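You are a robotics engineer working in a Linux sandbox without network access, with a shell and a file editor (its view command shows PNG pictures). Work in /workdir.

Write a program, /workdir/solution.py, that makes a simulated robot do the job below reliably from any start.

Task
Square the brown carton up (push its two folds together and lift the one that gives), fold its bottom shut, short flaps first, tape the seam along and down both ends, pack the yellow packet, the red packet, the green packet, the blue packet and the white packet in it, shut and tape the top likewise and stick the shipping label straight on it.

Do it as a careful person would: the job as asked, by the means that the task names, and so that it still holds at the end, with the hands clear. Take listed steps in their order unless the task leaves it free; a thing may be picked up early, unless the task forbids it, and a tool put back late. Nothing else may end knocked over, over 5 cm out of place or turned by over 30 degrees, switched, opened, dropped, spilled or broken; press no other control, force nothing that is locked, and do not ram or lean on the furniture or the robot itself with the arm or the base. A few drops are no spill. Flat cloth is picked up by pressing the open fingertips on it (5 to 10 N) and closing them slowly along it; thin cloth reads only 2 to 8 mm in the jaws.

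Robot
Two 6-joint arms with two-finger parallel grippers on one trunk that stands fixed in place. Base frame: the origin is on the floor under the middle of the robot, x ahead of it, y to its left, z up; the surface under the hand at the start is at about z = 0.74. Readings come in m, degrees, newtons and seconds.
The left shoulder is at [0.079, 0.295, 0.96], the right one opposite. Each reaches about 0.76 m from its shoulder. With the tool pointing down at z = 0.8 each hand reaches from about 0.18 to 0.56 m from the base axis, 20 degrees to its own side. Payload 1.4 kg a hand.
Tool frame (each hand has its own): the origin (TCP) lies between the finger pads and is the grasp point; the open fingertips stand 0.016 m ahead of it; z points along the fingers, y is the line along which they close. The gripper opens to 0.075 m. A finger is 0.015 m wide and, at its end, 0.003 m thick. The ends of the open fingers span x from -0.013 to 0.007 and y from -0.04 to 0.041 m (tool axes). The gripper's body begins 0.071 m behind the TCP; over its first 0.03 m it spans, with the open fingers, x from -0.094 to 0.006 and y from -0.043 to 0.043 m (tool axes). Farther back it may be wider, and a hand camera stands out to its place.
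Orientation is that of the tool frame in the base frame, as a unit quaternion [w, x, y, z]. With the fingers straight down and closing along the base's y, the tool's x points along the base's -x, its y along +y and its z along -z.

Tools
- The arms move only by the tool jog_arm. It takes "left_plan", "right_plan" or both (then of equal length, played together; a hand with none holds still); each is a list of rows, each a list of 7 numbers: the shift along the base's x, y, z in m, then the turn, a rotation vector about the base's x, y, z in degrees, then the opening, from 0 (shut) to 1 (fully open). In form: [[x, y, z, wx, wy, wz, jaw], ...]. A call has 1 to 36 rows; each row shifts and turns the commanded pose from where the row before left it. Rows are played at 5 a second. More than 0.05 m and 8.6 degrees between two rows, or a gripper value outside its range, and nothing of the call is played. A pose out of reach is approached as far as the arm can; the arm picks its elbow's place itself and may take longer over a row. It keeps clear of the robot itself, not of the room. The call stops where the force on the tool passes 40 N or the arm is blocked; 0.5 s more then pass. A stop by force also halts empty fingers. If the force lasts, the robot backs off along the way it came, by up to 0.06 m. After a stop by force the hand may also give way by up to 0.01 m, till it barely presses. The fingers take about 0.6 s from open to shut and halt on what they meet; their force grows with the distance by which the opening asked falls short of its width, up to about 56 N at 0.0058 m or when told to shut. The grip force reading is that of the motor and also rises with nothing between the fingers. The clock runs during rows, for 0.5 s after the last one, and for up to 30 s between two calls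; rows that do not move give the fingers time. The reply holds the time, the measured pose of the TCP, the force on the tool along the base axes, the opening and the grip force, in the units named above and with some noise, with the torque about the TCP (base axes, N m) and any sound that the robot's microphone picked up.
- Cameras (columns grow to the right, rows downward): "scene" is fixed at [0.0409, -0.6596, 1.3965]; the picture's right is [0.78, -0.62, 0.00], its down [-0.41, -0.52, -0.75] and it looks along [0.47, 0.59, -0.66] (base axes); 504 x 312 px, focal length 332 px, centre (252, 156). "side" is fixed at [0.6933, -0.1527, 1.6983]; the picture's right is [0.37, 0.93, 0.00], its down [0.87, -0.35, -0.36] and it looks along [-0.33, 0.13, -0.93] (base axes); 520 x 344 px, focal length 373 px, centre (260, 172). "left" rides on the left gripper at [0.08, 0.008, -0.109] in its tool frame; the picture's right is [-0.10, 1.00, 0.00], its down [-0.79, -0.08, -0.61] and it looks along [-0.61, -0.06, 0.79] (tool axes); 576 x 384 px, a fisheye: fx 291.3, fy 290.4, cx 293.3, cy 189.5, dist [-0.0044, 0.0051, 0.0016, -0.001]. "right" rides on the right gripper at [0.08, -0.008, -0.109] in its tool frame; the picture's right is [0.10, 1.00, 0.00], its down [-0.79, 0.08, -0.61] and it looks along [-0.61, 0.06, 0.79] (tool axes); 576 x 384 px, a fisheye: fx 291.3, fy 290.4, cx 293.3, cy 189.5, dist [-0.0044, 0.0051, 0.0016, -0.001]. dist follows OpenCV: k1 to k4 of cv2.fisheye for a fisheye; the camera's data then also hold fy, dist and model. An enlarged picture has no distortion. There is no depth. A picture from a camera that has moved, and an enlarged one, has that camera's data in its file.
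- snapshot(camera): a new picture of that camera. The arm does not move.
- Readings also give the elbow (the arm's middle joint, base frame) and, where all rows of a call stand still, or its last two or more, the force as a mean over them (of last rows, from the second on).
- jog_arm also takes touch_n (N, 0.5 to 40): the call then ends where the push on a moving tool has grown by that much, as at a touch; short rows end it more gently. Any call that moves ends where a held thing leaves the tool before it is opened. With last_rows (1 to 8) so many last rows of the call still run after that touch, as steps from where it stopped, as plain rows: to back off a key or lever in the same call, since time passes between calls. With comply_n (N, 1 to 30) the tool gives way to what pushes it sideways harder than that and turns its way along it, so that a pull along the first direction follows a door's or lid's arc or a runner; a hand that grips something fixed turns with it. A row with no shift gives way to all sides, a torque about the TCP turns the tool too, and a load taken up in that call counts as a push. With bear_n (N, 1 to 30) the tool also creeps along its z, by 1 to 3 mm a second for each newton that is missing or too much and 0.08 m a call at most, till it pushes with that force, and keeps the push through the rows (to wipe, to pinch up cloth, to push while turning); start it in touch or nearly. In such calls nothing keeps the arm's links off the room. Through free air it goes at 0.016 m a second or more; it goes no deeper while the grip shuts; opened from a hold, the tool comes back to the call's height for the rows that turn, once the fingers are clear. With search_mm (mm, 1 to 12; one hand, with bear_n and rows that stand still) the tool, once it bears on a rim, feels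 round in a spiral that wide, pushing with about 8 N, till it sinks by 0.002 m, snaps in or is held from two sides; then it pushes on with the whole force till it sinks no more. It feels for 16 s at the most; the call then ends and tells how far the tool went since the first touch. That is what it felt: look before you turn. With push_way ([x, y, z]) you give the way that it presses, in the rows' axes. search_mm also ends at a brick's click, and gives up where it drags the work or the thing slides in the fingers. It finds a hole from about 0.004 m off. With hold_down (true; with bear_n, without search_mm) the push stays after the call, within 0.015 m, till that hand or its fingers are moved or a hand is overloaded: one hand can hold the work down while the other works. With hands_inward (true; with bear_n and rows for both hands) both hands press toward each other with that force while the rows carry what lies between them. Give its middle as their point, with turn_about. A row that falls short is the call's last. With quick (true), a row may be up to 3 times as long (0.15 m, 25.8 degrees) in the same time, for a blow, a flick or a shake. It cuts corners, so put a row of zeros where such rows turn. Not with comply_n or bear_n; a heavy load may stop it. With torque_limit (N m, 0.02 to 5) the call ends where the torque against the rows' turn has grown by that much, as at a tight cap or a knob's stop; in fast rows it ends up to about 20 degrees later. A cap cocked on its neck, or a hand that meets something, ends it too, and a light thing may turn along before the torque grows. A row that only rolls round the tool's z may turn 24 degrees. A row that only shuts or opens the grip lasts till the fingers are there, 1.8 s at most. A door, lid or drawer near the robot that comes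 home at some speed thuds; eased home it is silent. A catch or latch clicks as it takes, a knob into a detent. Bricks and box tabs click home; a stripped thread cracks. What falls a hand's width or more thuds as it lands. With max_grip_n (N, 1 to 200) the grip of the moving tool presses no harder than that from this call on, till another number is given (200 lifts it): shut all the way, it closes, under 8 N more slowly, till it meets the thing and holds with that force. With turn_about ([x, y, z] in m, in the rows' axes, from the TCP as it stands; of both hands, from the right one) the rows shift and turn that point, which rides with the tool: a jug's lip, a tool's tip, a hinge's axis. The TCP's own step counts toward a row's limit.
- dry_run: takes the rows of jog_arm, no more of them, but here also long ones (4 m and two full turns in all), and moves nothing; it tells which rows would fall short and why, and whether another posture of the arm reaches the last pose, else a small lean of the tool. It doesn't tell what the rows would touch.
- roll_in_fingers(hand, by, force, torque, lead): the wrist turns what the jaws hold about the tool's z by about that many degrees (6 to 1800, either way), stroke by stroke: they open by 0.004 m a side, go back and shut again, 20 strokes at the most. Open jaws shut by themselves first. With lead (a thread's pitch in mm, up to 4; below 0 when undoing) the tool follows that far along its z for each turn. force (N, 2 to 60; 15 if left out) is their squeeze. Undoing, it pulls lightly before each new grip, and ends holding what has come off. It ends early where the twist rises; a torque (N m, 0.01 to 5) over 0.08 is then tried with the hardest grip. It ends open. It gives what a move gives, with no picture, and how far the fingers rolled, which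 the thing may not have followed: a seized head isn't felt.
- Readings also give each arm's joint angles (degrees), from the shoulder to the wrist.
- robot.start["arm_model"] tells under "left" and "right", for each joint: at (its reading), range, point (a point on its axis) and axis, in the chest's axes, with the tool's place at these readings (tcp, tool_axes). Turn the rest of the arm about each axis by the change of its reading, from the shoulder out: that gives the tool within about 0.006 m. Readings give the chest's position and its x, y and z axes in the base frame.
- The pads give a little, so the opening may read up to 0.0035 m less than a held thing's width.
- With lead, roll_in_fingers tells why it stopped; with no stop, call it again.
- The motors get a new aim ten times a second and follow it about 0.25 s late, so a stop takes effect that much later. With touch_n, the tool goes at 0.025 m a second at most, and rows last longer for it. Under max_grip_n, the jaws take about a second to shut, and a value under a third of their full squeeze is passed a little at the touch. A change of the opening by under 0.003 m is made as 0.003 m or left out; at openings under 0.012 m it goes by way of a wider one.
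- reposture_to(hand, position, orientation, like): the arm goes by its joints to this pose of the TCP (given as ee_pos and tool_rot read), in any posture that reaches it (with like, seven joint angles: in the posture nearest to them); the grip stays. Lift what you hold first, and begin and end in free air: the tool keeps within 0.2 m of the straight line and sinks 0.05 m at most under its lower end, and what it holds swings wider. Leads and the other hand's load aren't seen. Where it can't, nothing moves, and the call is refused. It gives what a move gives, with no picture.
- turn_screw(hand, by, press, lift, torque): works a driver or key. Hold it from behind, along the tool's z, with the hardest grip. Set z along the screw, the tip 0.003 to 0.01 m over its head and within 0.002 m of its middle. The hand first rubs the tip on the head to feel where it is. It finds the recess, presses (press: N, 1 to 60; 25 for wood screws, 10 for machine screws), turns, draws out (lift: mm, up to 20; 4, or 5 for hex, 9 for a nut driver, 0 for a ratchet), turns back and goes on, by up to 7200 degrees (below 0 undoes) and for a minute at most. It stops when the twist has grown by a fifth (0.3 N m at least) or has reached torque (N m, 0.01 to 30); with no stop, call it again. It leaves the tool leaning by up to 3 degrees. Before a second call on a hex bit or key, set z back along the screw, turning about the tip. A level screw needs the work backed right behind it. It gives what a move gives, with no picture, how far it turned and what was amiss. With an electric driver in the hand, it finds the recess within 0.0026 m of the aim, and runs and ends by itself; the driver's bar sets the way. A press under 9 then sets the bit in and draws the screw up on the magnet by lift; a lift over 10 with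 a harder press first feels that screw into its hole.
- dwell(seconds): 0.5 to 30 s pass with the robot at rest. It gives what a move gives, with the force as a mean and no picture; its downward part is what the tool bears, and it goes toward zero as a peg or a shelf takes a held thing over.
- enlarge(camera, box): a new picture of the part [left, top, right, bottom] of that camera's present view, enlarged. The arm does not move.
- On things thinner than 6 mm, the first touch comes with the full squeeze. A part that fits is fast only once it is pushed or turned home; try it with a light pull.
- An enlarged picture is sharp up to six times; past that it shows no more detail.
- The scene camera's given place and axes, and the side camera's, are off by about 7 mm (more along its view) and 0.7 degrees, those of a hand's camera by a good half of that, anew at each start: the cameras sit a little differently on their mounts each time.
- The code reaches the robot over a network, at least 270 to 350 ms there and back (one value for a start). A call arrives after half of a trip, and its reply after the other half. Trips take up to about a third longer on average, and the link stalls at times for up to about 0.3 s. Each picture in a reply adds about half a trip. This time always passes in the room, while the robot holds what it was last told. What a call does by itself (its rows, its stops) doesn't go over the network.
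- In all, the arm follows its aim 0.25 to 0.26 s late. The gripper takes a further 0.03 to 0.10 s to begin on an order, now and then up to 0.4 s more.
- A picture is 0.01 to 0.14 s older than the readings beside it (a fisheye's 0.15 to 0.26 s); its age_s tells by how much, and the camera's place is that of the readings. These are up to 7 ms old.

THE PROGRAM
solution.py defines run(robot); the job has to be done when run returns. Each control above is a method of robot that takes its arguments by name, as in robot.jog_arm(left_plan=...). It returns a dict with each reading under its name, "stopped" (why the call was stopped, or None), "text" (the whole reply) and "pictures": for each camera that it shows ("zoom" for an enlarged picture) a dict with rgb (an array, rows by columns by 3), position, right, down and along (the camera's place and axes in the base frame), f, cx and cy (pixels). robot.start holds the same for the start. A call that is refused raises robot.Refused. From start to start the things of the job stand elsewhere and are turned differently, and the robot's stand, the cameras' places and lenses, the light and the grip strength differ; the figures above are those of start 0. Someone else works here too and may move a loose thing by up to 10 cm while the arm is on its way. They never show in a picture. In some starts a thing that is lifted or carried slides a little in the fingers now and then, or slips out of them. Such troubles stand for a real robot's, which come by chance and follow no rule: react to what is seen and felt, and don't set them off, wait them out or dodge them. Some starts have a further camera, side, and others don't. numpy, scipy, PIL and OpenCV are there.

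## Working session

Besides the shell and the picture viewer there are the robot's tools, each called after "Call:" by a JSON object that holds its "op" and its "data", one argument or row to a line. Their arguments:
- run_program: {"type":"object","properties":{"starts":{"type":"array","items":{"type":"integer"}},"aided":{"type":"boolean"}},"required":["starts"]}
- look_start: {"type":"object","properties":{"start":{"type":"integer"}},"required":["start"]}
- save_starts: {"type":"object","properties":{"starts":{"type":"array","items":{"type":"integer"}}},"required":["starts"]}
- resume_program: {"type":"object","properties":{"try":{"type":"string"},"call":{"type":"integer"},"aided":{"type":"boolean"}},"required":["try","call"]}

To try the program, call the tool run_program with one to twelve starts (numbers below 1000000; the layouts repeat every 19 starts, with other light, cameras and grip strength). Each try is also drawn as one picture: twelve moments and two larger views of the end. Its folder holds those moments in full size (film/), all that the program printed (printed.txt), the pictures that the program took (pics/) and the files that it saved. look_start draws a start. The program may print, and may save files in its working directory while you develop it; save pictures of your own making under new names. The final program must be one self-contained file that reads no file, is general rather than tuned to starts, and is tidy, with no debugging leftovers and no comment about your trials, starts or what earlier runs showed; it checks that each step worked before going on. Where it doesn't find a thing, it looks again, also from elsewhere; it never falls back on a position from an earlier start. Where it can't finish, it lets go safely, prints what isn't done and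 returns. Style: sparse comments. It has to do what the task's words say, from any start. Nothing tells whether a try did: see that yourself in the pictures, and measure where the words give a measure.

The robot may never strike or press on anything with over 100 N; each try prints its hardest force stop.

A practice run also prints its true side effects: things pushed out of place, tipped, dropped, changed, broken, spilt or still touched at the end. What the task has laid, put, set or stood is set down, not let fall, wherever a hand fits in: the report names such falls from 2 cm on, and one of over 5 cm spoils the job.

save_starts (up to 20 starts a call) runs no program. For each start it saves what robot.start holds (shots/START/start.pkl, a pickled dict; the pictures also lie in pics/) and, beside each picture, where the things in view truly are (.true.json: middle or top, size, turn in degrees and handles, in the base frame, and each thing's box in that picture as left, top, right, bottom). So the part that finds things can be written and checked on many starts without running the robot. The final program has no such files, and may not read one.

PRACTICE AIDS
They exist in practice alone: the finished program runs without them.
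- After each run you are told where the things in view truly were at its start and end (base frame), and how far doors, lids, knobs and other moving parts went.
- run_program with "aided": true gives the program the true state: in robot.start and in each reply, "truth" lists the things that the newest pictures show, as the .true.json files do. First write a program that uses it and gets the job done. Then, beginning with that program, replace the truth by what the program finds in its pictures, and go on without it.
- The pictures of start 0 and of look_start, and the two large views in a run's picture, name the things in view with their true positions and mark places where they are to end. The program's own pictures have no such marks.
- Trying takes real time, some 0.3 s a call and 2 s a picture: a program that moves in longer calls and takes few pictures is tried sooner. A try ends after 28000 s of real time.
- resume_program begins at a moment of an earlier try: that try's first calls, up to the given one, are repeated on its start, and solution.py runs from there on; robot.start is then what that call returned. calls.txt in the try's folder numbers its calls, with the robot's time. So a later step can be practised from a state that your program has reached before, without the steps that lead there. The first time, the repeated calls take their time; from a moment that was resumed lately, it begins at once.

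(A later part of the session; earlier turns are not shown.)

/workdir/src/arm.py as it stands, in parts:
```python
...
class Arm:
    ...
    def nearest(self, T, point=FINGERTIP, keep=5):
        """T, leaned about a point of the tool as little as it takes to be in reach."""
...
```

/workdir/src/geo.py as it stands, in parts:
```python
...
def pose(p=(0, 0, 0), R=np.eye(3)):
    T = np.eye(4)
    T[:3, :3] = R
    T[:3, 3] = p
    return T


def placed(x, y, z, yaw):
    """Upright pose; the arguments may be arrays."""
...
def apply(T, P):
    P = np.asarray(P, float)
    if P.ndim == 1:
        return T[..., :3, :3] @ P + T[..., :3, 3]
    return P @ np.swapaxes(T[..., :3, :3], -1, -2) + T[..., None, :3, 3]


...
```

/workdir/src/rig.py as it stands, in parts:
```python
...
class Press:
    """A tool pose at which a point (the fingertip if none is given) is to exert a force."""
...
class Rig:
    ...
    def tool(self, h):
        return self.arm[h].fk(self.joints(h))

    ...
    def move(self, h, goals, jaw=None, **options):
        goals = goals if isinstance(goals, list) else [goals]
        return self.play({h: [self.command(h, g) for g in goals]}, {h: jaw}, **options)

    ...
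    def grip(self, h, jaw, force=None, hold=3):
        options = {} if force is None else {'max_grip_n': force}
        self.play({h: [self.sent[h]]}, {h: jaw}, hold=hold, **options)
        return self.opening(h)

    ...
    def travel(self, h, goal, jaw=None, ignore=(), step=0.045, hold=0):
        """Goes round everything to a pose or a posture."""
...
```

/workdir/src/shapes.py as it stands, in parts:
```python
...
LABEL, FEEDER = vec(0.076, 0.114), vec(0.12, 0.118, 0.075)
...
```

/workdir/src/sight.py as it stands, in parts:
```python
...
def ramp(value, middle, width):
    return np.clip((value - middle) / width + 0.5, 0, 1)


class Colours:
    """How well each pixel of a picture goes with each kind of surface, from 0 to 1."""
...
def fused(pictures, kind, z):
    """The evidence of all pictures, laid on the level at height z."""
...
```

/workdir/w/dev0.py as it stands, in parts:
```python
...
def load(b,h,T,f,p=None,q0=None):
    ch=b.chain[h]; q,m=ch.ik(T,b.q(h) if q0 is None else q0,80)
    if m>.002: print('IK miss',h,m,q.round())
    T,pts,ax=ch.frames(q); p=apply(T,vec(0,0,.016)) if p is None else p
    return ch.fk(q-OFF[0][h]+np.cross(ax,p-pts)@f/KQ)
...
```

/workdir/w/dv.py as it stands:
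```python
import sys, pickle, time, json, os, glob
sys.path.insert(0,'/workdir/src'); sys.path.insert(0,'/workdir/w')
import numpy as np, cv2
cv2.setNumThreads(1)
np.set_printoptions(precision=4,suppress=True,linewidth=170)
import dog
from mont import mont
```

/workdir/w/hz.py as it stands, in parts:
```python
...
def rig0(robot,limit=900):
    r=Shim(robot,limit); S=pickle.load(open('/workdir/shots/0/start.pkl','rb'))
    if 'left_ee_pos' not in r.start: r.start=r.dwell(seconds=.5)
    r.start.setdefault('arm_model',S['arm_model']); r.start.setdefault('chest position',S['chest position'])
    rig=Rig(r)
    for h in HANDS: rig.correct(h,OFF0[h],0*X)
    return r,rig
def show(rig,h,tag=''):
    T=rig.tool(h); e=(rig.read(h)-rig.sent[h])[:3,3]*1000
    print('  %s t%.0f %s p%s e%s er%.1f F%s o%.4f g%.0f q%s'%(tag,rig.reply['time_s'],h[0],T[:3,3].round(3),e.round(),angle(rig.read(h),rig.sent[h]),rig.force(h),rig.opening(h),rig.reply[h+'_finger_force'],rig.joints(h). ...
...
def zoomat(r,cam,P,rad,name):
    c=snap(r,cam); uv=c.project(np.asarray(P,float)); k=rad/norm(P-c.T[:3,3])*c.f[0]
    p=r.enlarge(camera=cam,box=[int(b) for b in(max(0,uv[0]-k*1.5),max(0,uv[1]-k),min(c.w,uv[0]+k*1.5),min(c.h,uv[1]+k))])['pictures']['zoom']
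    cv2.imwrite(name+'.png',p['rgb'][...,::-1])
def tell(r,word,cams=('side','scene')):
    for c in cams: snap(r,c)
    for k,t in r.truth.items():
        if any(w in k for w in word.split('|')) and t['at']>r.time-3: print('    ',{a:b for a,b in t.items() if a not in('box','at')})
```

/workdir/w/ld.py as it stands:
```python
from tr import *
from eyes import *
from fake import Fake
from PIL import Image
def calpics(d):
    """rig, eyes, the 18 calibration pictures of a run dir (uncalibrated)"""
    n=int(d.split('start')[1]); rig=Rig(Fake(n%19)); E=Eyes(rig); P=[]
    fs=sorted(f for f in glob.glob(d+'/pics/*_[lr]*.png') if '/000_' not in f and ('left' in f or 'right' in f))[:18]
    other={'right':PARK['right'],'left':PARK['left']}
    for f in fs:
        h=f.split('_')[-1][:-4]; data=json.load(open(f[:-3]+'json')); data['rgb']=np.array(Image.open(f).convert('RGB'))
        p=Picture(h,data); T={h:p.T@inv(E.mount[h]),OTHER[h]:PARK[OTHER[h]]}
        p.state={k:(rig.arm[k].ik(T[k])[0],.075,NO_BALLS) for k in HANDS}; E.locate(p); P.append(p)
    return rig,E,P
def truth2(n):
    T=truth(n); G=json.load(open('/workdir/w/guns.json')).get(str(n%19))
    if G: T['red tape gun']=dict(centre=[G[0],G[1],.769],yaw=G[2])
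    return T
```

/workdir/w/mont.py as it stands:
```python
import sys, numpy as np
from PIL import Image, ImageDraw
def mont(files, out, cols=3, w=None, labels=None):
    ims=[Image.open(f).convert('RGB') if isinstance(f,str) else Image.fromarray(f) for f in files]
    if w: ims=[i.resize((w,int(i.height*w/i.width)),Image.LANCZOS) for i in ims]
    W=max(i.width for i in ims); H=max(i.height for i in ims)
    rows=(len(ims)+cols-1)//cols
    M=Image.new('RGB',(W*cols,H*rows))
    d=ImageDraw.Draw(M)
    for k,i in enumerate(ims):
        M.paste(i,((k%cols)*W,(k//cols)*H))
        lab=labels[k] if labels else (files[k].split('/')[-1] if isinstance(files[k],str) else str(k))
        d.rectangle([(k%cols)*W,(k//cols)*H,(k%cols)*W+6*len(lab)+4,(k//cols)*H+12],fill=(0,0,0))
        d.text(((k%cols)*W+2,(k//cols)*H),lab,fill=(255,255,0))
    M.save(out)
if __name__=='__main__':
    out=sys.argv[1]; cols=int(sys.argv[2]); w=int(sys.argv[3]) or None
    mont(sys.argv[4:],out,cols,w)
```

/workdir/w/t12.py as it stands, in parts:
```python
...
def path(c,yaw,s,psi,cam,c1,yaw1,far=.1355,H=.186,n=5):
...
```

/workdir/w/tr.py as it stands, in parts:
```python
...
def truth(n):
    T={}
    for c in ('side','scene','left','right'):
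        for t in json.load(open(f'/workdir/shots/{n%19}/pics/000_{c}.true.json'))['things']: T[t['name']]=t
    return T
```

View /workdir/w/a.png

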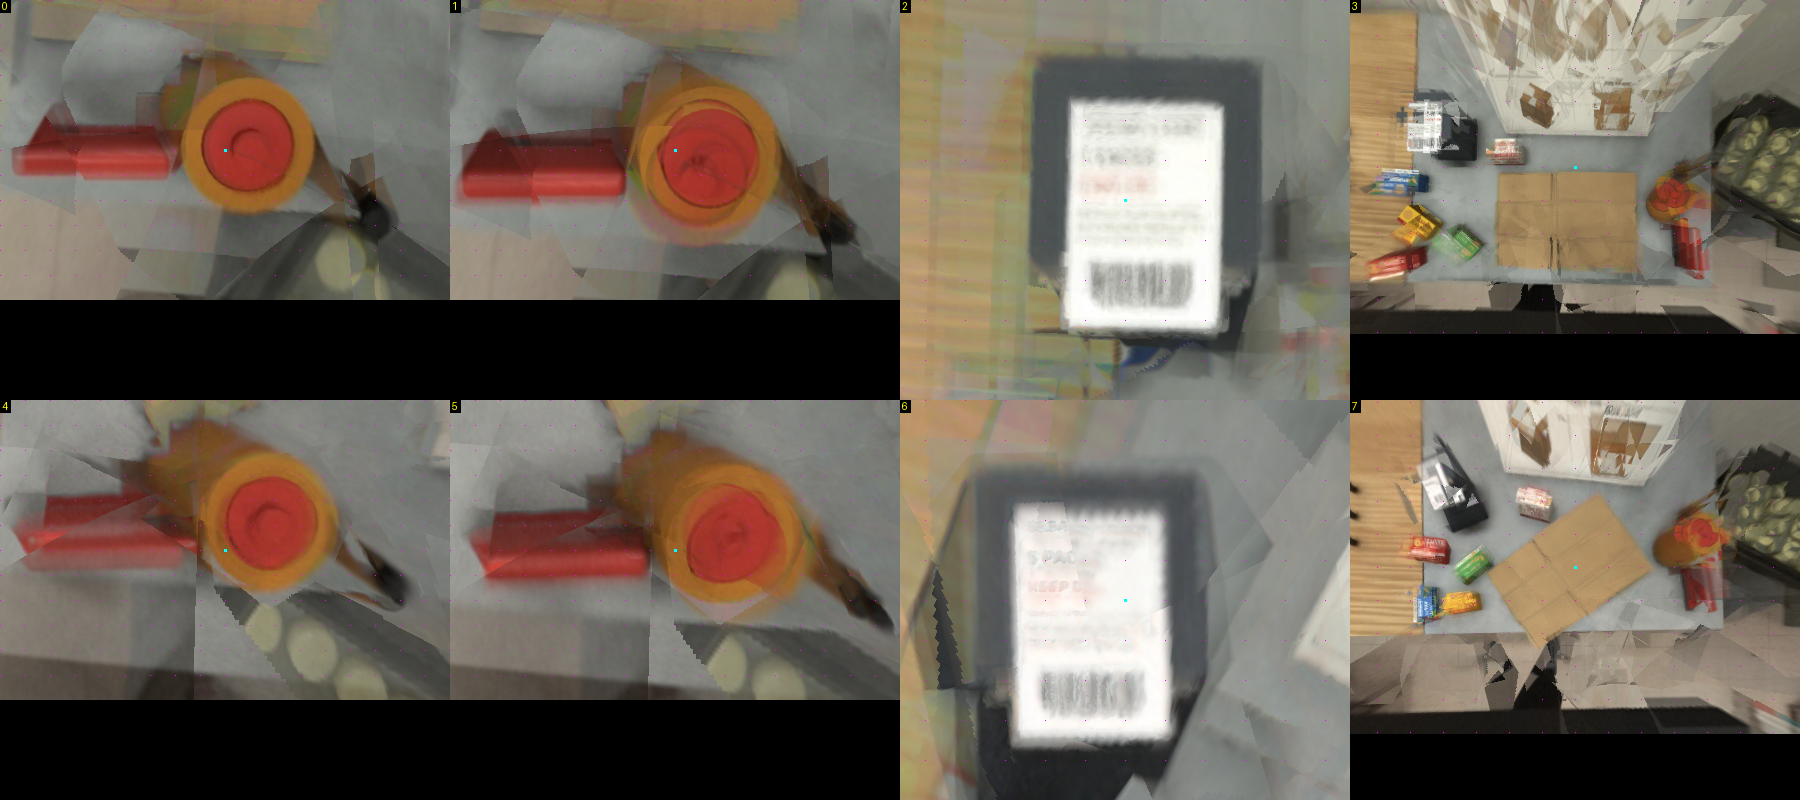

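```bash
cd /workdir; cat last; cd runs/063_start0; cat log.txt | cut -c1-330; python3 ../../w/mont.py /workdir/w/a.png 3 500 a[0-4].png b?.png
```

```text
#!/bin/bash
ls -d /workdir/runs/* | tail -1
     {'name': 'shipping label', 'centre': [0.582, 0.194, 0.815], 'size': [0.076, 0.114, 0.0], 'yaw': -97.0, 'tilt': 0, 'foot_top_z': [0.814, 0.816]}
1 [(array([   7.,   66.,  132., -109.,   90.,   90.]), np.float64(-21.0)), (array([  7.,  56., 137., -92.,  90.,  90.]), np.float64(-5.0)), (array([  7.,  45., 138., -73.,  90.,  90.]), np.float64(14.0)), (array([  7.,  37., 135., -52.,  90.,  90.]), np.float64(28.0))]
-1 [(array([  22.,   66.,  130., -106.,  105.,  -90.]), np.float64(-19.0)), (array([ 22.,  56., 134., -89., 105., -87.]), np.float64(-2.0)), (array([ 22.,  46., 135., -70., 104., -85.]), np.float64(17.0)), (array([ 21.,  38., 132., -49., 102., -83.]), np.float64(35.0))]
   t457 l p[0.498 0.205 0.815] e[0. 1. 2.] er1.3 F[-0.5 -0.6  5.1] o0.0239 g0 q[ 24  48 142 -83 107 -85]
[ 0.0001 -0.0011 -0.0028]
   t461 l p[0.531 0.202 0.821] e[0. 2. 8.] er1.4 F[-3.1  1.4  4.6] o0.0239 g0 q[ 22  51 135 -82 106 -86]
     {'name': 'shipping label', 'centre': [0.582, 0.194, 0.816], 'size': [0.076, 0.114, 0.0], 'yaw': -97.0, 'tilt': 0, 'foot_top_z': [0.815, 0.816]}
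     {'name': 'label feeder', 'centre': [0.608, 0.191, 0.777], 'size': [0.12, 0.118, 0.075], 'yaw': -97.0, 'tilt': 0, 'foot_top_z': [0.74, 0.815]}
   t466 l p[0.53  0.202 0.817] e[-0.  2.  4.] er1.0 F[-2.4 -0.2  4.9] o0.0006 g1 q[ 22  51 135 -81 106 -86]
     {'name': 'shipping label', 'centre': [0.582, 0.194, 0.82], 'size': [0.076, 0.114, 0.0], 'yaw': -97.0, 'tilt': 0, 'foot_top_z': [0.815, 0.825]}
     {'name': 'label feeder', 'centre': [0.608, 0.191, 0.777], 'size': [0.12, 0.118, 0.075], 'yaw': -97.0, 'tilt': 0, 'foot_top_z': [0.74, 0.815]}
   t469 l p[0.524 0.201 0.825] e[-2.  2. -2.] er1.3 F[ 3.5 -0.4 -4. ] o0.0004 g0 q[ 23  50 137 -83 106 -87]
     {'name': 'shipping label', 'centre': [0.582, 0.194, 0.823], 'size': [0.076, 0.114, 0.0], 'yaw': -98.0, 'tilt': 9, 'foot_top_z': [0.815, 0.831]}
   t473 l p[0.523 0.2   0.856] e[ 1. -0.  4.] er0.4 F[ 2.4  0.4 -7. ] o0.0004 g0 q[ 23  43 140 -80 106 -87]
     {'name': 'shipping label', 'centre': [0.576, 0.193, 0.839], 'size': [0.076, 0.114, 0.0], 'yaw': -98.0, 'tilt': 27, 'foot_top_z': [0.817, 0.861]}
   t478 l p[0.524 0.201 0.897] e[1. 1. 4.] er0.5 F[ 3.5 -1.9 -6.5] o0.0004 g0 q[ 23  33 141 -71 106 -87]
     {'name': 'shipping label', 'centre': [0.575, 0.193, 0.879], 'size': [0.076, 0.114, 0.0], 'yaw': -98.0, 'tilt': 28, 'foot_top_z': [0.856, 0.902]}
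   t483 l p[0.504 0.201 0.948] e[ 1. -1.  6.] er0.5 F[ 5.4 -1.2 -4.5] o0.0004 g1 q[ 24  17 145 -60 107 -87]
     {'name': 'shipping label', 'centre': [0.555, 0.195, 0.929], 'size': [0.076, 0.114, 0.0], 'yaw': -98.0, 'tilt': 27, 'foot_top_z': [0.907, 0.952]}
```

View /workdir/w/a.png

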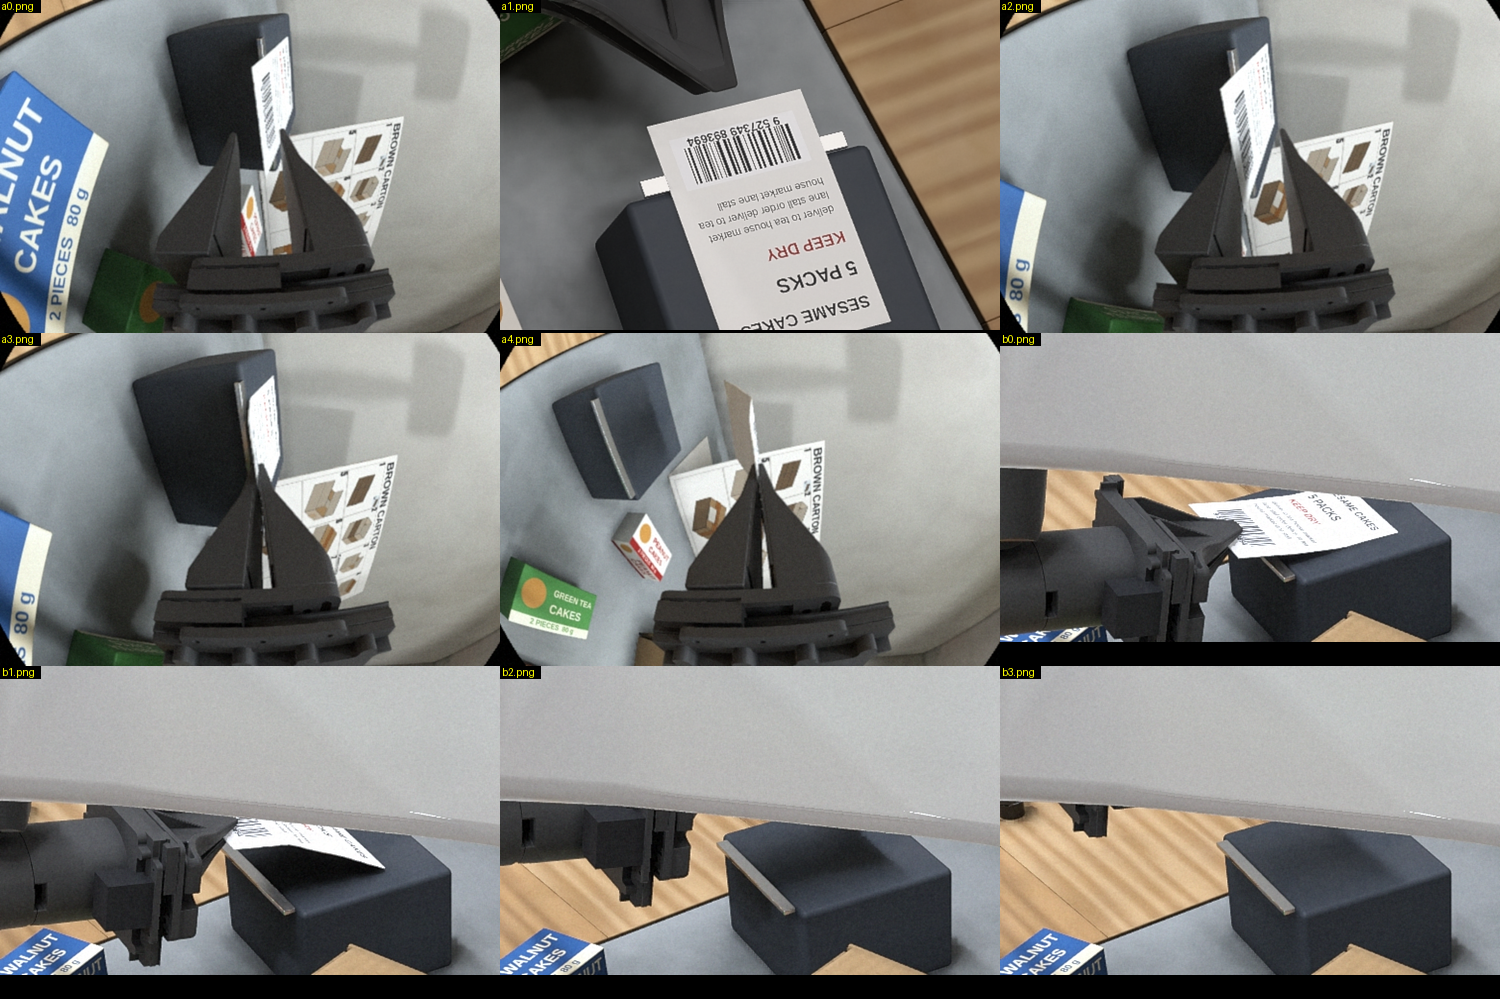

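```bash
cd /workdir; tail -1 runs/063_start0/calls.txt; cat > solution.py <<'E'
import sys; sys.path.insert(0,'/workdir/w')
from hz import *
def run(robot):
    r,rig=rig0(robot); rig.jaw['left']=0
    C=placed(.404,-.193,.929,-73); u,v=C[:3,0],C[:3,1]; W=-.044
    rig.things={'carton':[Box(placed(.404,-.193,.835,-73),(.25,.18,.19))],'p':[Box(placed(.35,.17,.757,0),(.3,.3,.034))]}
    def G(a,h,pitch): return C@pose(vec(a,W,h),tool(X*cos(pitch)-Z*sin(pitch),Y))
    def R(a,h,w=0): return tip(apply(C,vec(a,W+w,h)),rig.arm['right'].nearest(tip(apply(C,vec(a,W,0)),tool(-Z,-v)),keep=8)[:3,:3])
    def rep(n):
        tell(r,'shipping'); t=r.truth['shipping label']; print('   rel',apply(inv(C),t['centre']),t['yaw']+73); show(rig,'left'); show(rig,'right'); zoomat(r,'side',apply(C,vec(0,W,0)),.1,n)
    print(rig.arm['left'].ik(G(-.05,.08,25)))
    rig.travel('left',G(-.045,.09,25)); rep('a0')
    rig.move('left',G(-.048,.045,25),step=.008,hold=1); rep('a1')
    rig.move('left',G(-.052,.02,25),step=.008,hold=1); rep('a2')
    rig.travel('right',R(.04,.05),0); rig.move('right',[R(.04,.01),R(.04,0),Press(R(.04,0),-Z*8)],step=.008,hold=1); rep('a3')
    rig.move('right',[Press(R(.0,0),-Z*8)],step=.008,hold=1); rep('a4')
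    rig.grip('left',.014,hold=4); rep('a5')
    rig.move('left',[G(-.085,.024,25)],step=.005,hold=1); rep('a6')
    rig.move('left',[G(-.16,.07,25)],step=.02,hold=1); rep('a7')
    rig.move('right',[Press(R(-.05,0),-Z*8)],step=.008,hold=1); rig.move('right',[R(-.05,.05),R(.1,.08)]); rep('a8')
E
echo
```

```text
297 485.5 s snapshot
```

Call:
{"op": "resume_program", "data": {
  "try": "063_start0",
  "call": 297,
  "aided": true
}}

```text
start 0: the program ran to its end; ended at 532 s after 47 calls; force stops 0; side effects: none; picture: runs/064_start0/film.png
truly, at the start (base frame, m): brown carton middle [0.377, -0.099, 0.742], turned -89.0 degrees; yellow packet middle [0.328, 0.108, 0.757], turned 93.0 degrees; brown carton inside top [0.332, -0.1, 0.828], turned -89.0 degrees; red packet middle [0.227, 0.166, 0.757], turned 83.0 degrees; green packet middle [0.424, 0.13, 0.757], turned -78.0 degrees; blue packet middle [0.408, 0.246, 0.757], turned 23.0 degrees; white packet middle [0.558, 0.033, 0.757], turned -92.0 degrees; shipping label middle [0.582, 0.194, 0.815], turned -97.0 degrees; brown carton left bottom flap middle [0.286, -0.066, 0.749], turned to 0.0 degrees (shut 90.0, open 0.0); brown carton front bottom flap middle [0.283, -0.101, 0.742], turned to 0.0 degrees (shut 90.0, open 0.0); brown carton left wall middle [0.376, -0.064, 0.749], turned to 2.0 degrees (shut 90.0, open 0.0); brown carton back bottom flap middle [0.286, -0.271, 0.752], turned to 0.0 degrees (shut 90.0, open 0.0); brown carton left top flap middle [0.466, -0.062, 0.749], turned to 0.0 degrees (shut 90.0, open 0.0); label feeder middle [0.608, 0.191, 0.777], turned -97.0 degrees; brown carton front top flap middle [0.471, -0.097, 0.742], turned to 0.0 degrees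 (shut 90.0, open 0.0); brown carton back wall middle [0.38, -0.269, 0.752], turned to 178.0 degrees (shut 90.0, open 0.0)
truly, at the end (base frame, m): brown carton middle [0.305, -0.171, 0.876], turned -75.0 degrees; yellow packet middle [0.328, 0.108, 0.757], turned 93.0 degrees; brown carton inside top [0.389, -0.148, 0.921], turned -75.0 degrees; red packet middle [0.227, 0.166, 0.757], turned 83.0 degrees; green packet middle [0.424, 0.13, 0.757], turned -78.0 degrees; blue packet middle [0.408, 0.246, 0.757], turned 23.0 degrees; white packet middle [0.558, 0.033, 0.757], turned -92.0 degrees; shipping label middle [0.348, -0.157, 0.929], turned -164.0 degrees; brown carton left bottom flap middle [0.368, -0.073, 0.923], turned to 89.8 degrees (shut 90.0, open 0.0); brown carton left wall middle [0.357, -0.031, 0.876], turned to 89.7 degrees (shut 90.0, open 0.0); brown carton front bottom flap middle [0.347, -0.16, 0.927], turned to 90.1 degrees (shut 90.0, open 0.0); brown carton right bottom flap middle [0.41, -0.225, 0.923], turned to 89.8 degrees (shut 90.0, open 0.0); brown carton right wall middle [0.421, -0.266, 0.876], turned to 89.7 degrees (shut 90.0, open 0.0); brown carton back bottom flap middle [0.431, -0.138, 0.927], turned to 90.1 degrees (shut 90.0, open 0.0); brown carton back wall middle [0.473, -0.126, 0.876], turned to 90.3 degrees (shut 90.0, open 0.0); brown carton left top flap middle [0.357, -0.032, 0.787], turned to 1.1 degrees (shut 90.0, open 0.0)
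truly, parts that move: brown carton left bottom flap turns from 90 (shut) to 0 (open) degrees: 0 at the start, 0 to 89.9 on the way, 89.8 at the end; brown carton front bottom flap turns from 90 (shut) to 0 (open) degrees: 0 at the start, 0 to 90.2 on the way, 90.1 at the end; brown carton left wall turns from 90 (shut) to 0 (open) degrees: 2 at the start, 2 to 89.7 on the way, 89.7 at the end; brown carton back bottom flap turns from 90 (shut) to 0 (open) degrees: 0 at the start, 0 to 90.2 on the way, 90.1 at the end; brown carton left top flap turns from 90 (shut) to 0 (open) degrees: 0 at the start, 0 to 1.1 on the way, 1.1 at the end; brown carton front top flap turns from 90 (shut) to 0 (open) degrees: 0 at the start, -0.1 to 0.4 on the way, 0 at the end; brown carton back wall turns from 90 (shut) to 0 (open) degrees: 178 at the start, 90.3 to 178 on the way, 90.3 at the end; brown carton right wall turns from 90 (shut) to 0 (open) degrees: 89.7 at the start, 89.7 to 89.7 on the way, 89.7 at the end
```

```bash
cd $(/workdir/last); cat log.txt | cut -c1-230; python3 ../../w/mont.py /workdir/w/a.png 3 500 a?.png
```

```text
(array([ 58.4013,  14.736 , 113.342 , -12.3503,  76.7952, -96.2814]), np.float64(21.91855708957584))
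     {'name': 'shipping label', 'centre': [0.365, -0.203, 0.984], 'size': [0.076, 0.114, 0.0], 'yaw': -162.0, 'tilt': 39, 'foot_top_z': [0.95, 1.019]}
   rel [-0.0018 -0.0402  0.055 ] -89.0
   t488 l p[ 0.355 -0.161  1.021] e[6. 2. 2.] er1.8 F[-0.2 -1.4 -3.7] o0.0004 g1 q[ 58  15 111 -11  78 -96]
   t488 r p[ 0.267 -0.47   1.003] e[ 0. -0.  0.] er0.0 F[ 0.4 -1.3  0.6] o0.0748 g0 q[-34   7  92  81  89 -34]
     {'name': 'shipping label', 'centre': [0.364, -0.205, 0.952], 'size': [0.076, 0.114, 0.0], 'yaw': -162.0, 'tilt': 24, 'foot_top_z': [0.929, 0.974]}
   rel [-0.0002 -0.0418  0.023 ] -89.0
   t493 l p[ 0.349 -0.156  0.972] e[ 1.  4. -3.] er1.3 F[-1.3  0.   3.3] o0.0004 g0 q[ 58  18 117 -19  78 -96]
   t493 r p[ 0.267 -0.47   1.003] e[ 0. -0.  0.] er0.1 F[ 1.3 -0.9  0.6] o0.0748 g0 q[-34   7  92  81  89 -34]
     {'name': 'shipping label', 'centre': [0.363, -0.204, 0.939], 'size': [0.076, 0.114, 0.0], 'yaw': -162.0, 'tilt': 2, 'foot_top_z': [0.929, 0.948]}
   rel [-0.0015 -0.0424  0.01  ] -89.0
   t497 l p[ 0.346 -0.152  0.946] e[-0.  4. -3.] er1.4 F[-1.   0.1  3.6] o0.0004 g0 q[ 59  21 121 -25  78 -96]
   t497 r p[ 0.267 -0.47   1.003] e[ 0. -0.  0.] er0.1 F[ 1.5 -1.   0.1] o0.0748 g0 q[-34   7  92  81  89 -34]
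     {'name': 'shipping label', 'centre': [0.363, -0.203, 0.937], 'size': [0.076, 0.114, 0.0], 'yaw': -162.0, 'tilt': 0, 'foot_top_z': [0.929, 0.946]}
   rel [-0.0024 -0.0421  0.008 ] -89.0
   t505 l p[ 0.346 -0.152  0.945] e[-0.  4. -4.] er1.6 F[ 0.2 -1.8  3.9] o0.0002 g56 q[ 58  21 121 -25  78 -95]
   t505 r p[ 0.372 -0.245  0.942] e[-4. -2.  2.] er0.8 F[0.5 0.  6.8] o0.0000 g43 q[11 20 89 71 90 -7]
     {'name': 'shipping label', 'centre': [0.363, -0.204, 0.938], 'size': [0.076, 0.114, 0.0], 'yaw': -163.0, 'tilt': 1, 'foot_top_z': [0.929, 0.947]}
   rel [-0.0015 -0.0424  0.009 ] -90.0
   t509 l p[ 0.345 -0.153  0.945] e[-1.  3. -4.] er1.2 F[-3.1  3.6  3. ] o0.0002 g56 q[ 58  21 121 -25  77 -96]
   t509 r p[ 0.364 -0.214  0.942] e[ 0. -9.  3.] er2.9 F[-4.4 -3.7  0.7] o0.0000 g43 q[17 20 90 71 93 -1]
     {'name': 'shipping label', 'centre': [0.362, -0.202, 0.934], 'size': [0.076, 0.114, 0.0], 'yaw': -163.0, 'tilt': 0, 'foot_top_z': [0.929, 0.94]}
   rel [-0.0037 -0.0428  0.005 ] -90.0
   t514 l p[ 0.345 -0.153  0.945] e[-1.  3. -4.] er1.3 F[-0.2  1.2 -0.1] o0.0143 g0 q[ 58  21 121 -25  77 -95]
   t514 r p[ 0.363 -0.209  0.942] e[-1. -4.  3.] er1.6 F[-2.4 -1.7  1.7] o0.0000 g43 q[17 20 89 71 91  0]
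     {'name': 'shipping label', 'centre': [0.362, -0.201, 0.929], 'size': [0.076, 0.114, 0.0], 'yaw': -163.0, 'tilt': 0, 'foot_top_z': [0.929, 0.93]}
   rel [-0.0046 -0.0425  0.    ] -90.0
   t518 l p[ 0.337 -0.122  0.947] e[ 0.  2. -6.] er1.7 F[ 3.2 -5.8 -2.7] o0.0143 g0 q[ 57  15 128 -26  77 -97]
   t518 r p[ 0.363 -0.209  0.942] e[-1. -4.  3.] er1.6 F[-1.6 -1.8  1.6] o0.0000 g44 q[17 20 89 71 91  0]
     {'name': 'shipping label', 'centre': [0.362, -0.201, 0.929], 'size': [0.076, 0.114, 0.0], 'yaw': -163.0, 'tilt': 0, 'foot_top_z': [0.929, 0.93]}
   rel [-0.0046 -0.0425  0.    ] -90.0
   t522 l p[ 0.318 -0.053  0.999] e[ 3. -1.  0.] er1.1 F[ 2.3 -5.2 -0.8] o0.0143 g0 q[ 53  -6 139 -17  73 -99]
   t522 r p[ 0.363 -0.209  0.942] e[-1. -4.  3.] er1.6 F[-1.5 -1.2  2.4] o0.0000 g44 q[17 20 89 71 91  0]
     {'name': 'shipping label', 'centre': [0.348, -0.157, 0.929], 'size': [0.076, 0.114, 0.0], 'yaw': -164.0, 'tilt': 0, 'foot_top_z': [0.929, 0.93]}
   rel [-0.0508 -0.043   0.    ] -91.0
   t529 l p[ 0.318 -0.053  0.998] e[ 3. -1. -1.] er1.0 F[ 2.5 -3.6 -1.6] o0.0143 g0 q[ 53  -6 139 -17  73 -99]
   t529 r p[ 0.391 -0.303  1.022] e[ 1. -2. -3.] er1.5 F[-4.2  0.7 -2. ] o0.0000 g43 q[  1  19  72  84  90 -15]
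```

View /workdir/w/a.png

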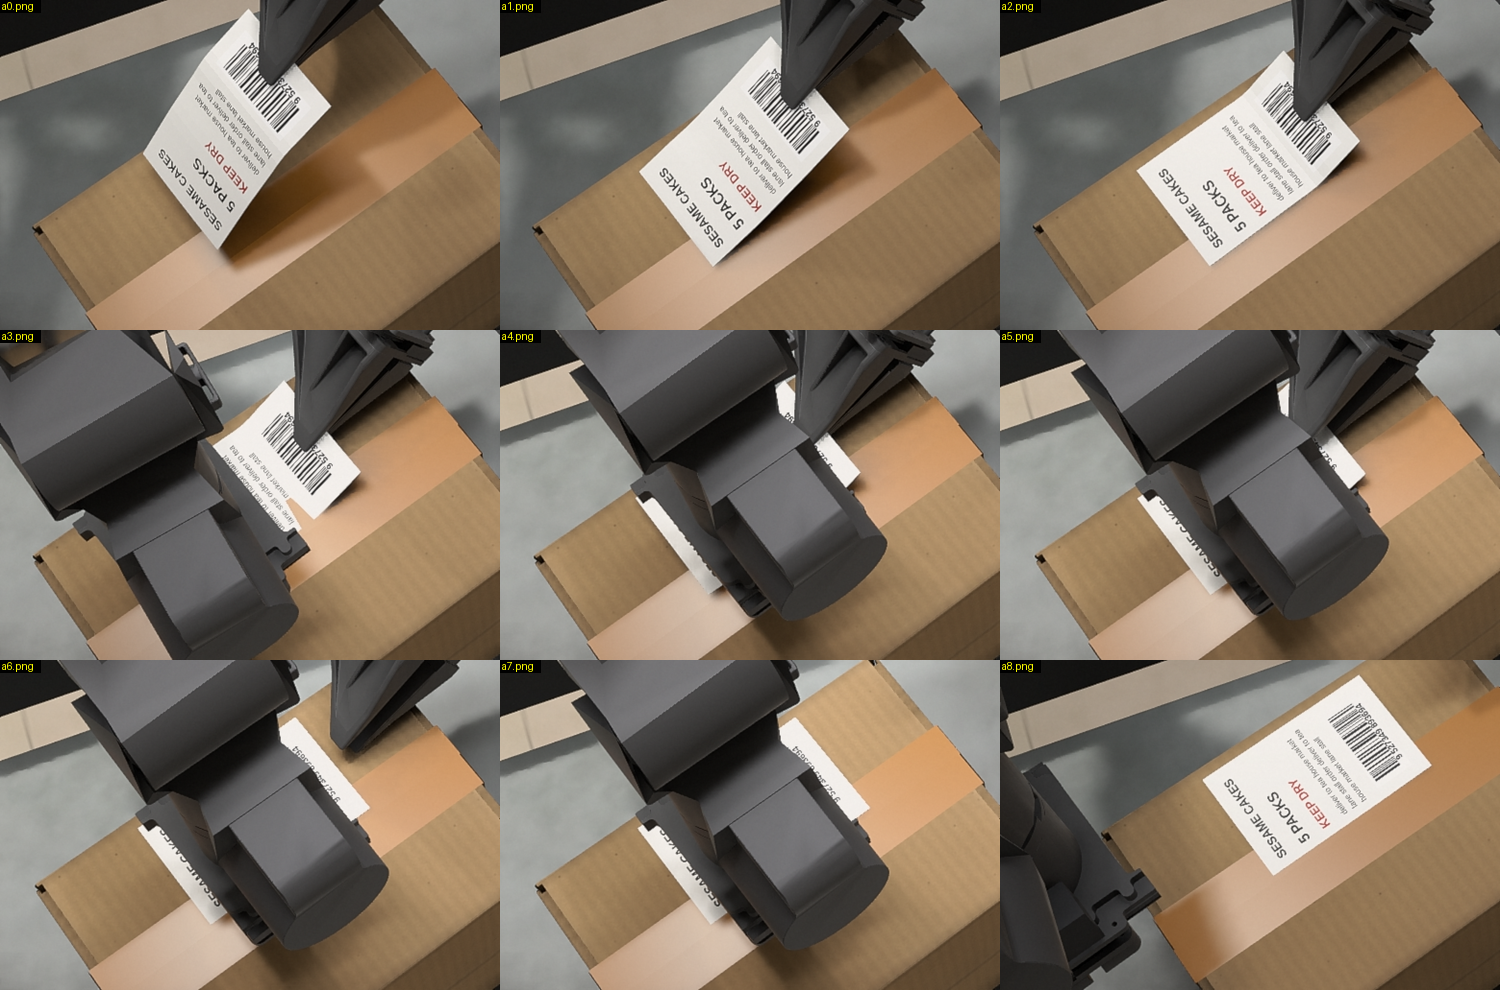

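```bash
cd /workdir
grep -h -E "pose|   C " runs/054_start0/log.txt | cut -c1-150; cat runs/054_start0/solution.py | tail -8; cat w/guns.json | tr -d ' \n' | cut -c1-700; echo
cd w; cat > t43.py <<'E'
from ld import *
from sight import *
import sight
old=Colours.share
def share(s,kind):
    if kind=='table': return ramp(-s.strength,-.13,.06)*ramp(s.light,.45,.1)*ramp(-s.light,-1.35,.15)
    return old(s,kind)
Colours.share=share
ims=[]
for n in (107,5,20,22,23,26,34,37):
    rig,E,P=pickle.load(open(f'cal{n}.pkl','rb'))
    for p in P: p.colours=None
    m=np.dstack([fused(P,k,.74) for k in('card','table','white')])
    ims.append(cv2.resize(np.uint8((m+1)*127)[::-1,::-1],None,fx=1.4,fy=1.4))
mont(ims,'a.png',4,labels=[str(n) for n in(107,5,20,22,23,26,34,37)])
E
python3 t43.py
```

```text
   C [0.397, -0.205, 0.742] -83.0 0 backW=96 leftW=84
   C [0.318, -0.236, 0.843] -74.0 48 backW=97 leftW=83 rightW=83
   C [0.31, -0.238, 0.877] -47.0 90 backB=2 backW=94 leftW=86
   C [0.311, -0.238, 0.876] -47.0 90 backW=94 leftW=86
   C [0.3, -0.224, 0.876] -47.0 90 backW=92 leftB=118 leftW=88 rightB=117 rightW=88
   C [0.301, -0.224, 0.876] -47.0 90 backW=92 leftB=64 leftW=88 rightB=63 rightW=88
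   pose [ 0.3667 -0.1675  0.876 ] -47.3
   C [0.302, -0.222, 0.876] -47.0 90 backW=92 leftB=99 leftW=88 rightB=102
   C [0.303, -0.221, 0.876] -49.0 90 backT=4 backW=91 frontB=40 leftB=99 leftW=89 rightB=102
   C [0.314, -0.222, 0.881] -48.0 90 backW=89 frontB=69 leftB=88 leftW=91 rightB=89 rightW=91
   C [0.313, -0.222, 0.879] -48.0 90 backW=90 frontB=69 leftB=89 leftW=90 rightB=88 rightW=90
   C [0.313, -0.219, 0.876] -48.0 90 backW=91 frontB=61 leftB=88 leftW=89 rightB=88 rightW=89
   C [0.312, -0.22, 0.876] -48.0 90 backW=91 frontB=90 leftB=90 leftW=89 rightB=90 rightW=89
   pose [ 0.3768 -0.162   0.876 ] -47.7
   C [0.312, -0.22, 0.876] -48.0 90 backW=91 frontB=90 leftB=90 leftW=89 rightB=90 rightW=89
   C [0.31, -0.223, 0.876] -47.0 89 backB=74 backW=92 frontB=90 leftB=90 leftW=88 rightB=90 rightW=88
   C [0.31, -0.222, 0.876] -47.0 90 backB=40 backW=92 frontB=90 leftB=90 leftW=88 rightB=90 rightW=88
   pose [ 0.3753 -0.165   0.876 ] -46.8
   C [0.309, -0.223, 0.876] -47.0 90 backB=85 backW=92 frontB=90 leftB=90 leftW=88 rightB=90 rightW=88
   C [0.309, -0.224, 0.876] -47.0 90 backB=85 backW=92 frontB=90 leftB=90 leftW=88 rightB=90 rightW=88
   pose [ 0.3737 -0.1665  0.876 ] -46.7
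def run(robot):
    sys.stdout=open('log.txt','w',buffering=1)
    b=Bot(robot,900,'018_start0')
    b.go2(shifted(b.cmd['left'],vec(0,.04,.17)),shifted(b.cmd['right'],vec(-.03,-.04,.05)),show=False)
    standup(b,vec(.397,-.203,.74),-83,vec(.36,-.17,0),-47)
    c,yaw=cpose(b,vec(.36,-.17,.927),-47)
    b.go('left',shifted(b.cmd['left'],-level(yaw)*.12+Z*.02),show=False)
    flaps(b,c,yaw)
{"0":[0.34,-0.472,5],"5":[0.527,-0.588,3],"1":[0.368,-0.417,4],"3":[0.468,-0.567,4],"4":[0.518,-0.46,7],"7":[0.302,-0.549,8],"15":[0.363,-0.6,17],"18":[0.518,-0.617,4]}
```

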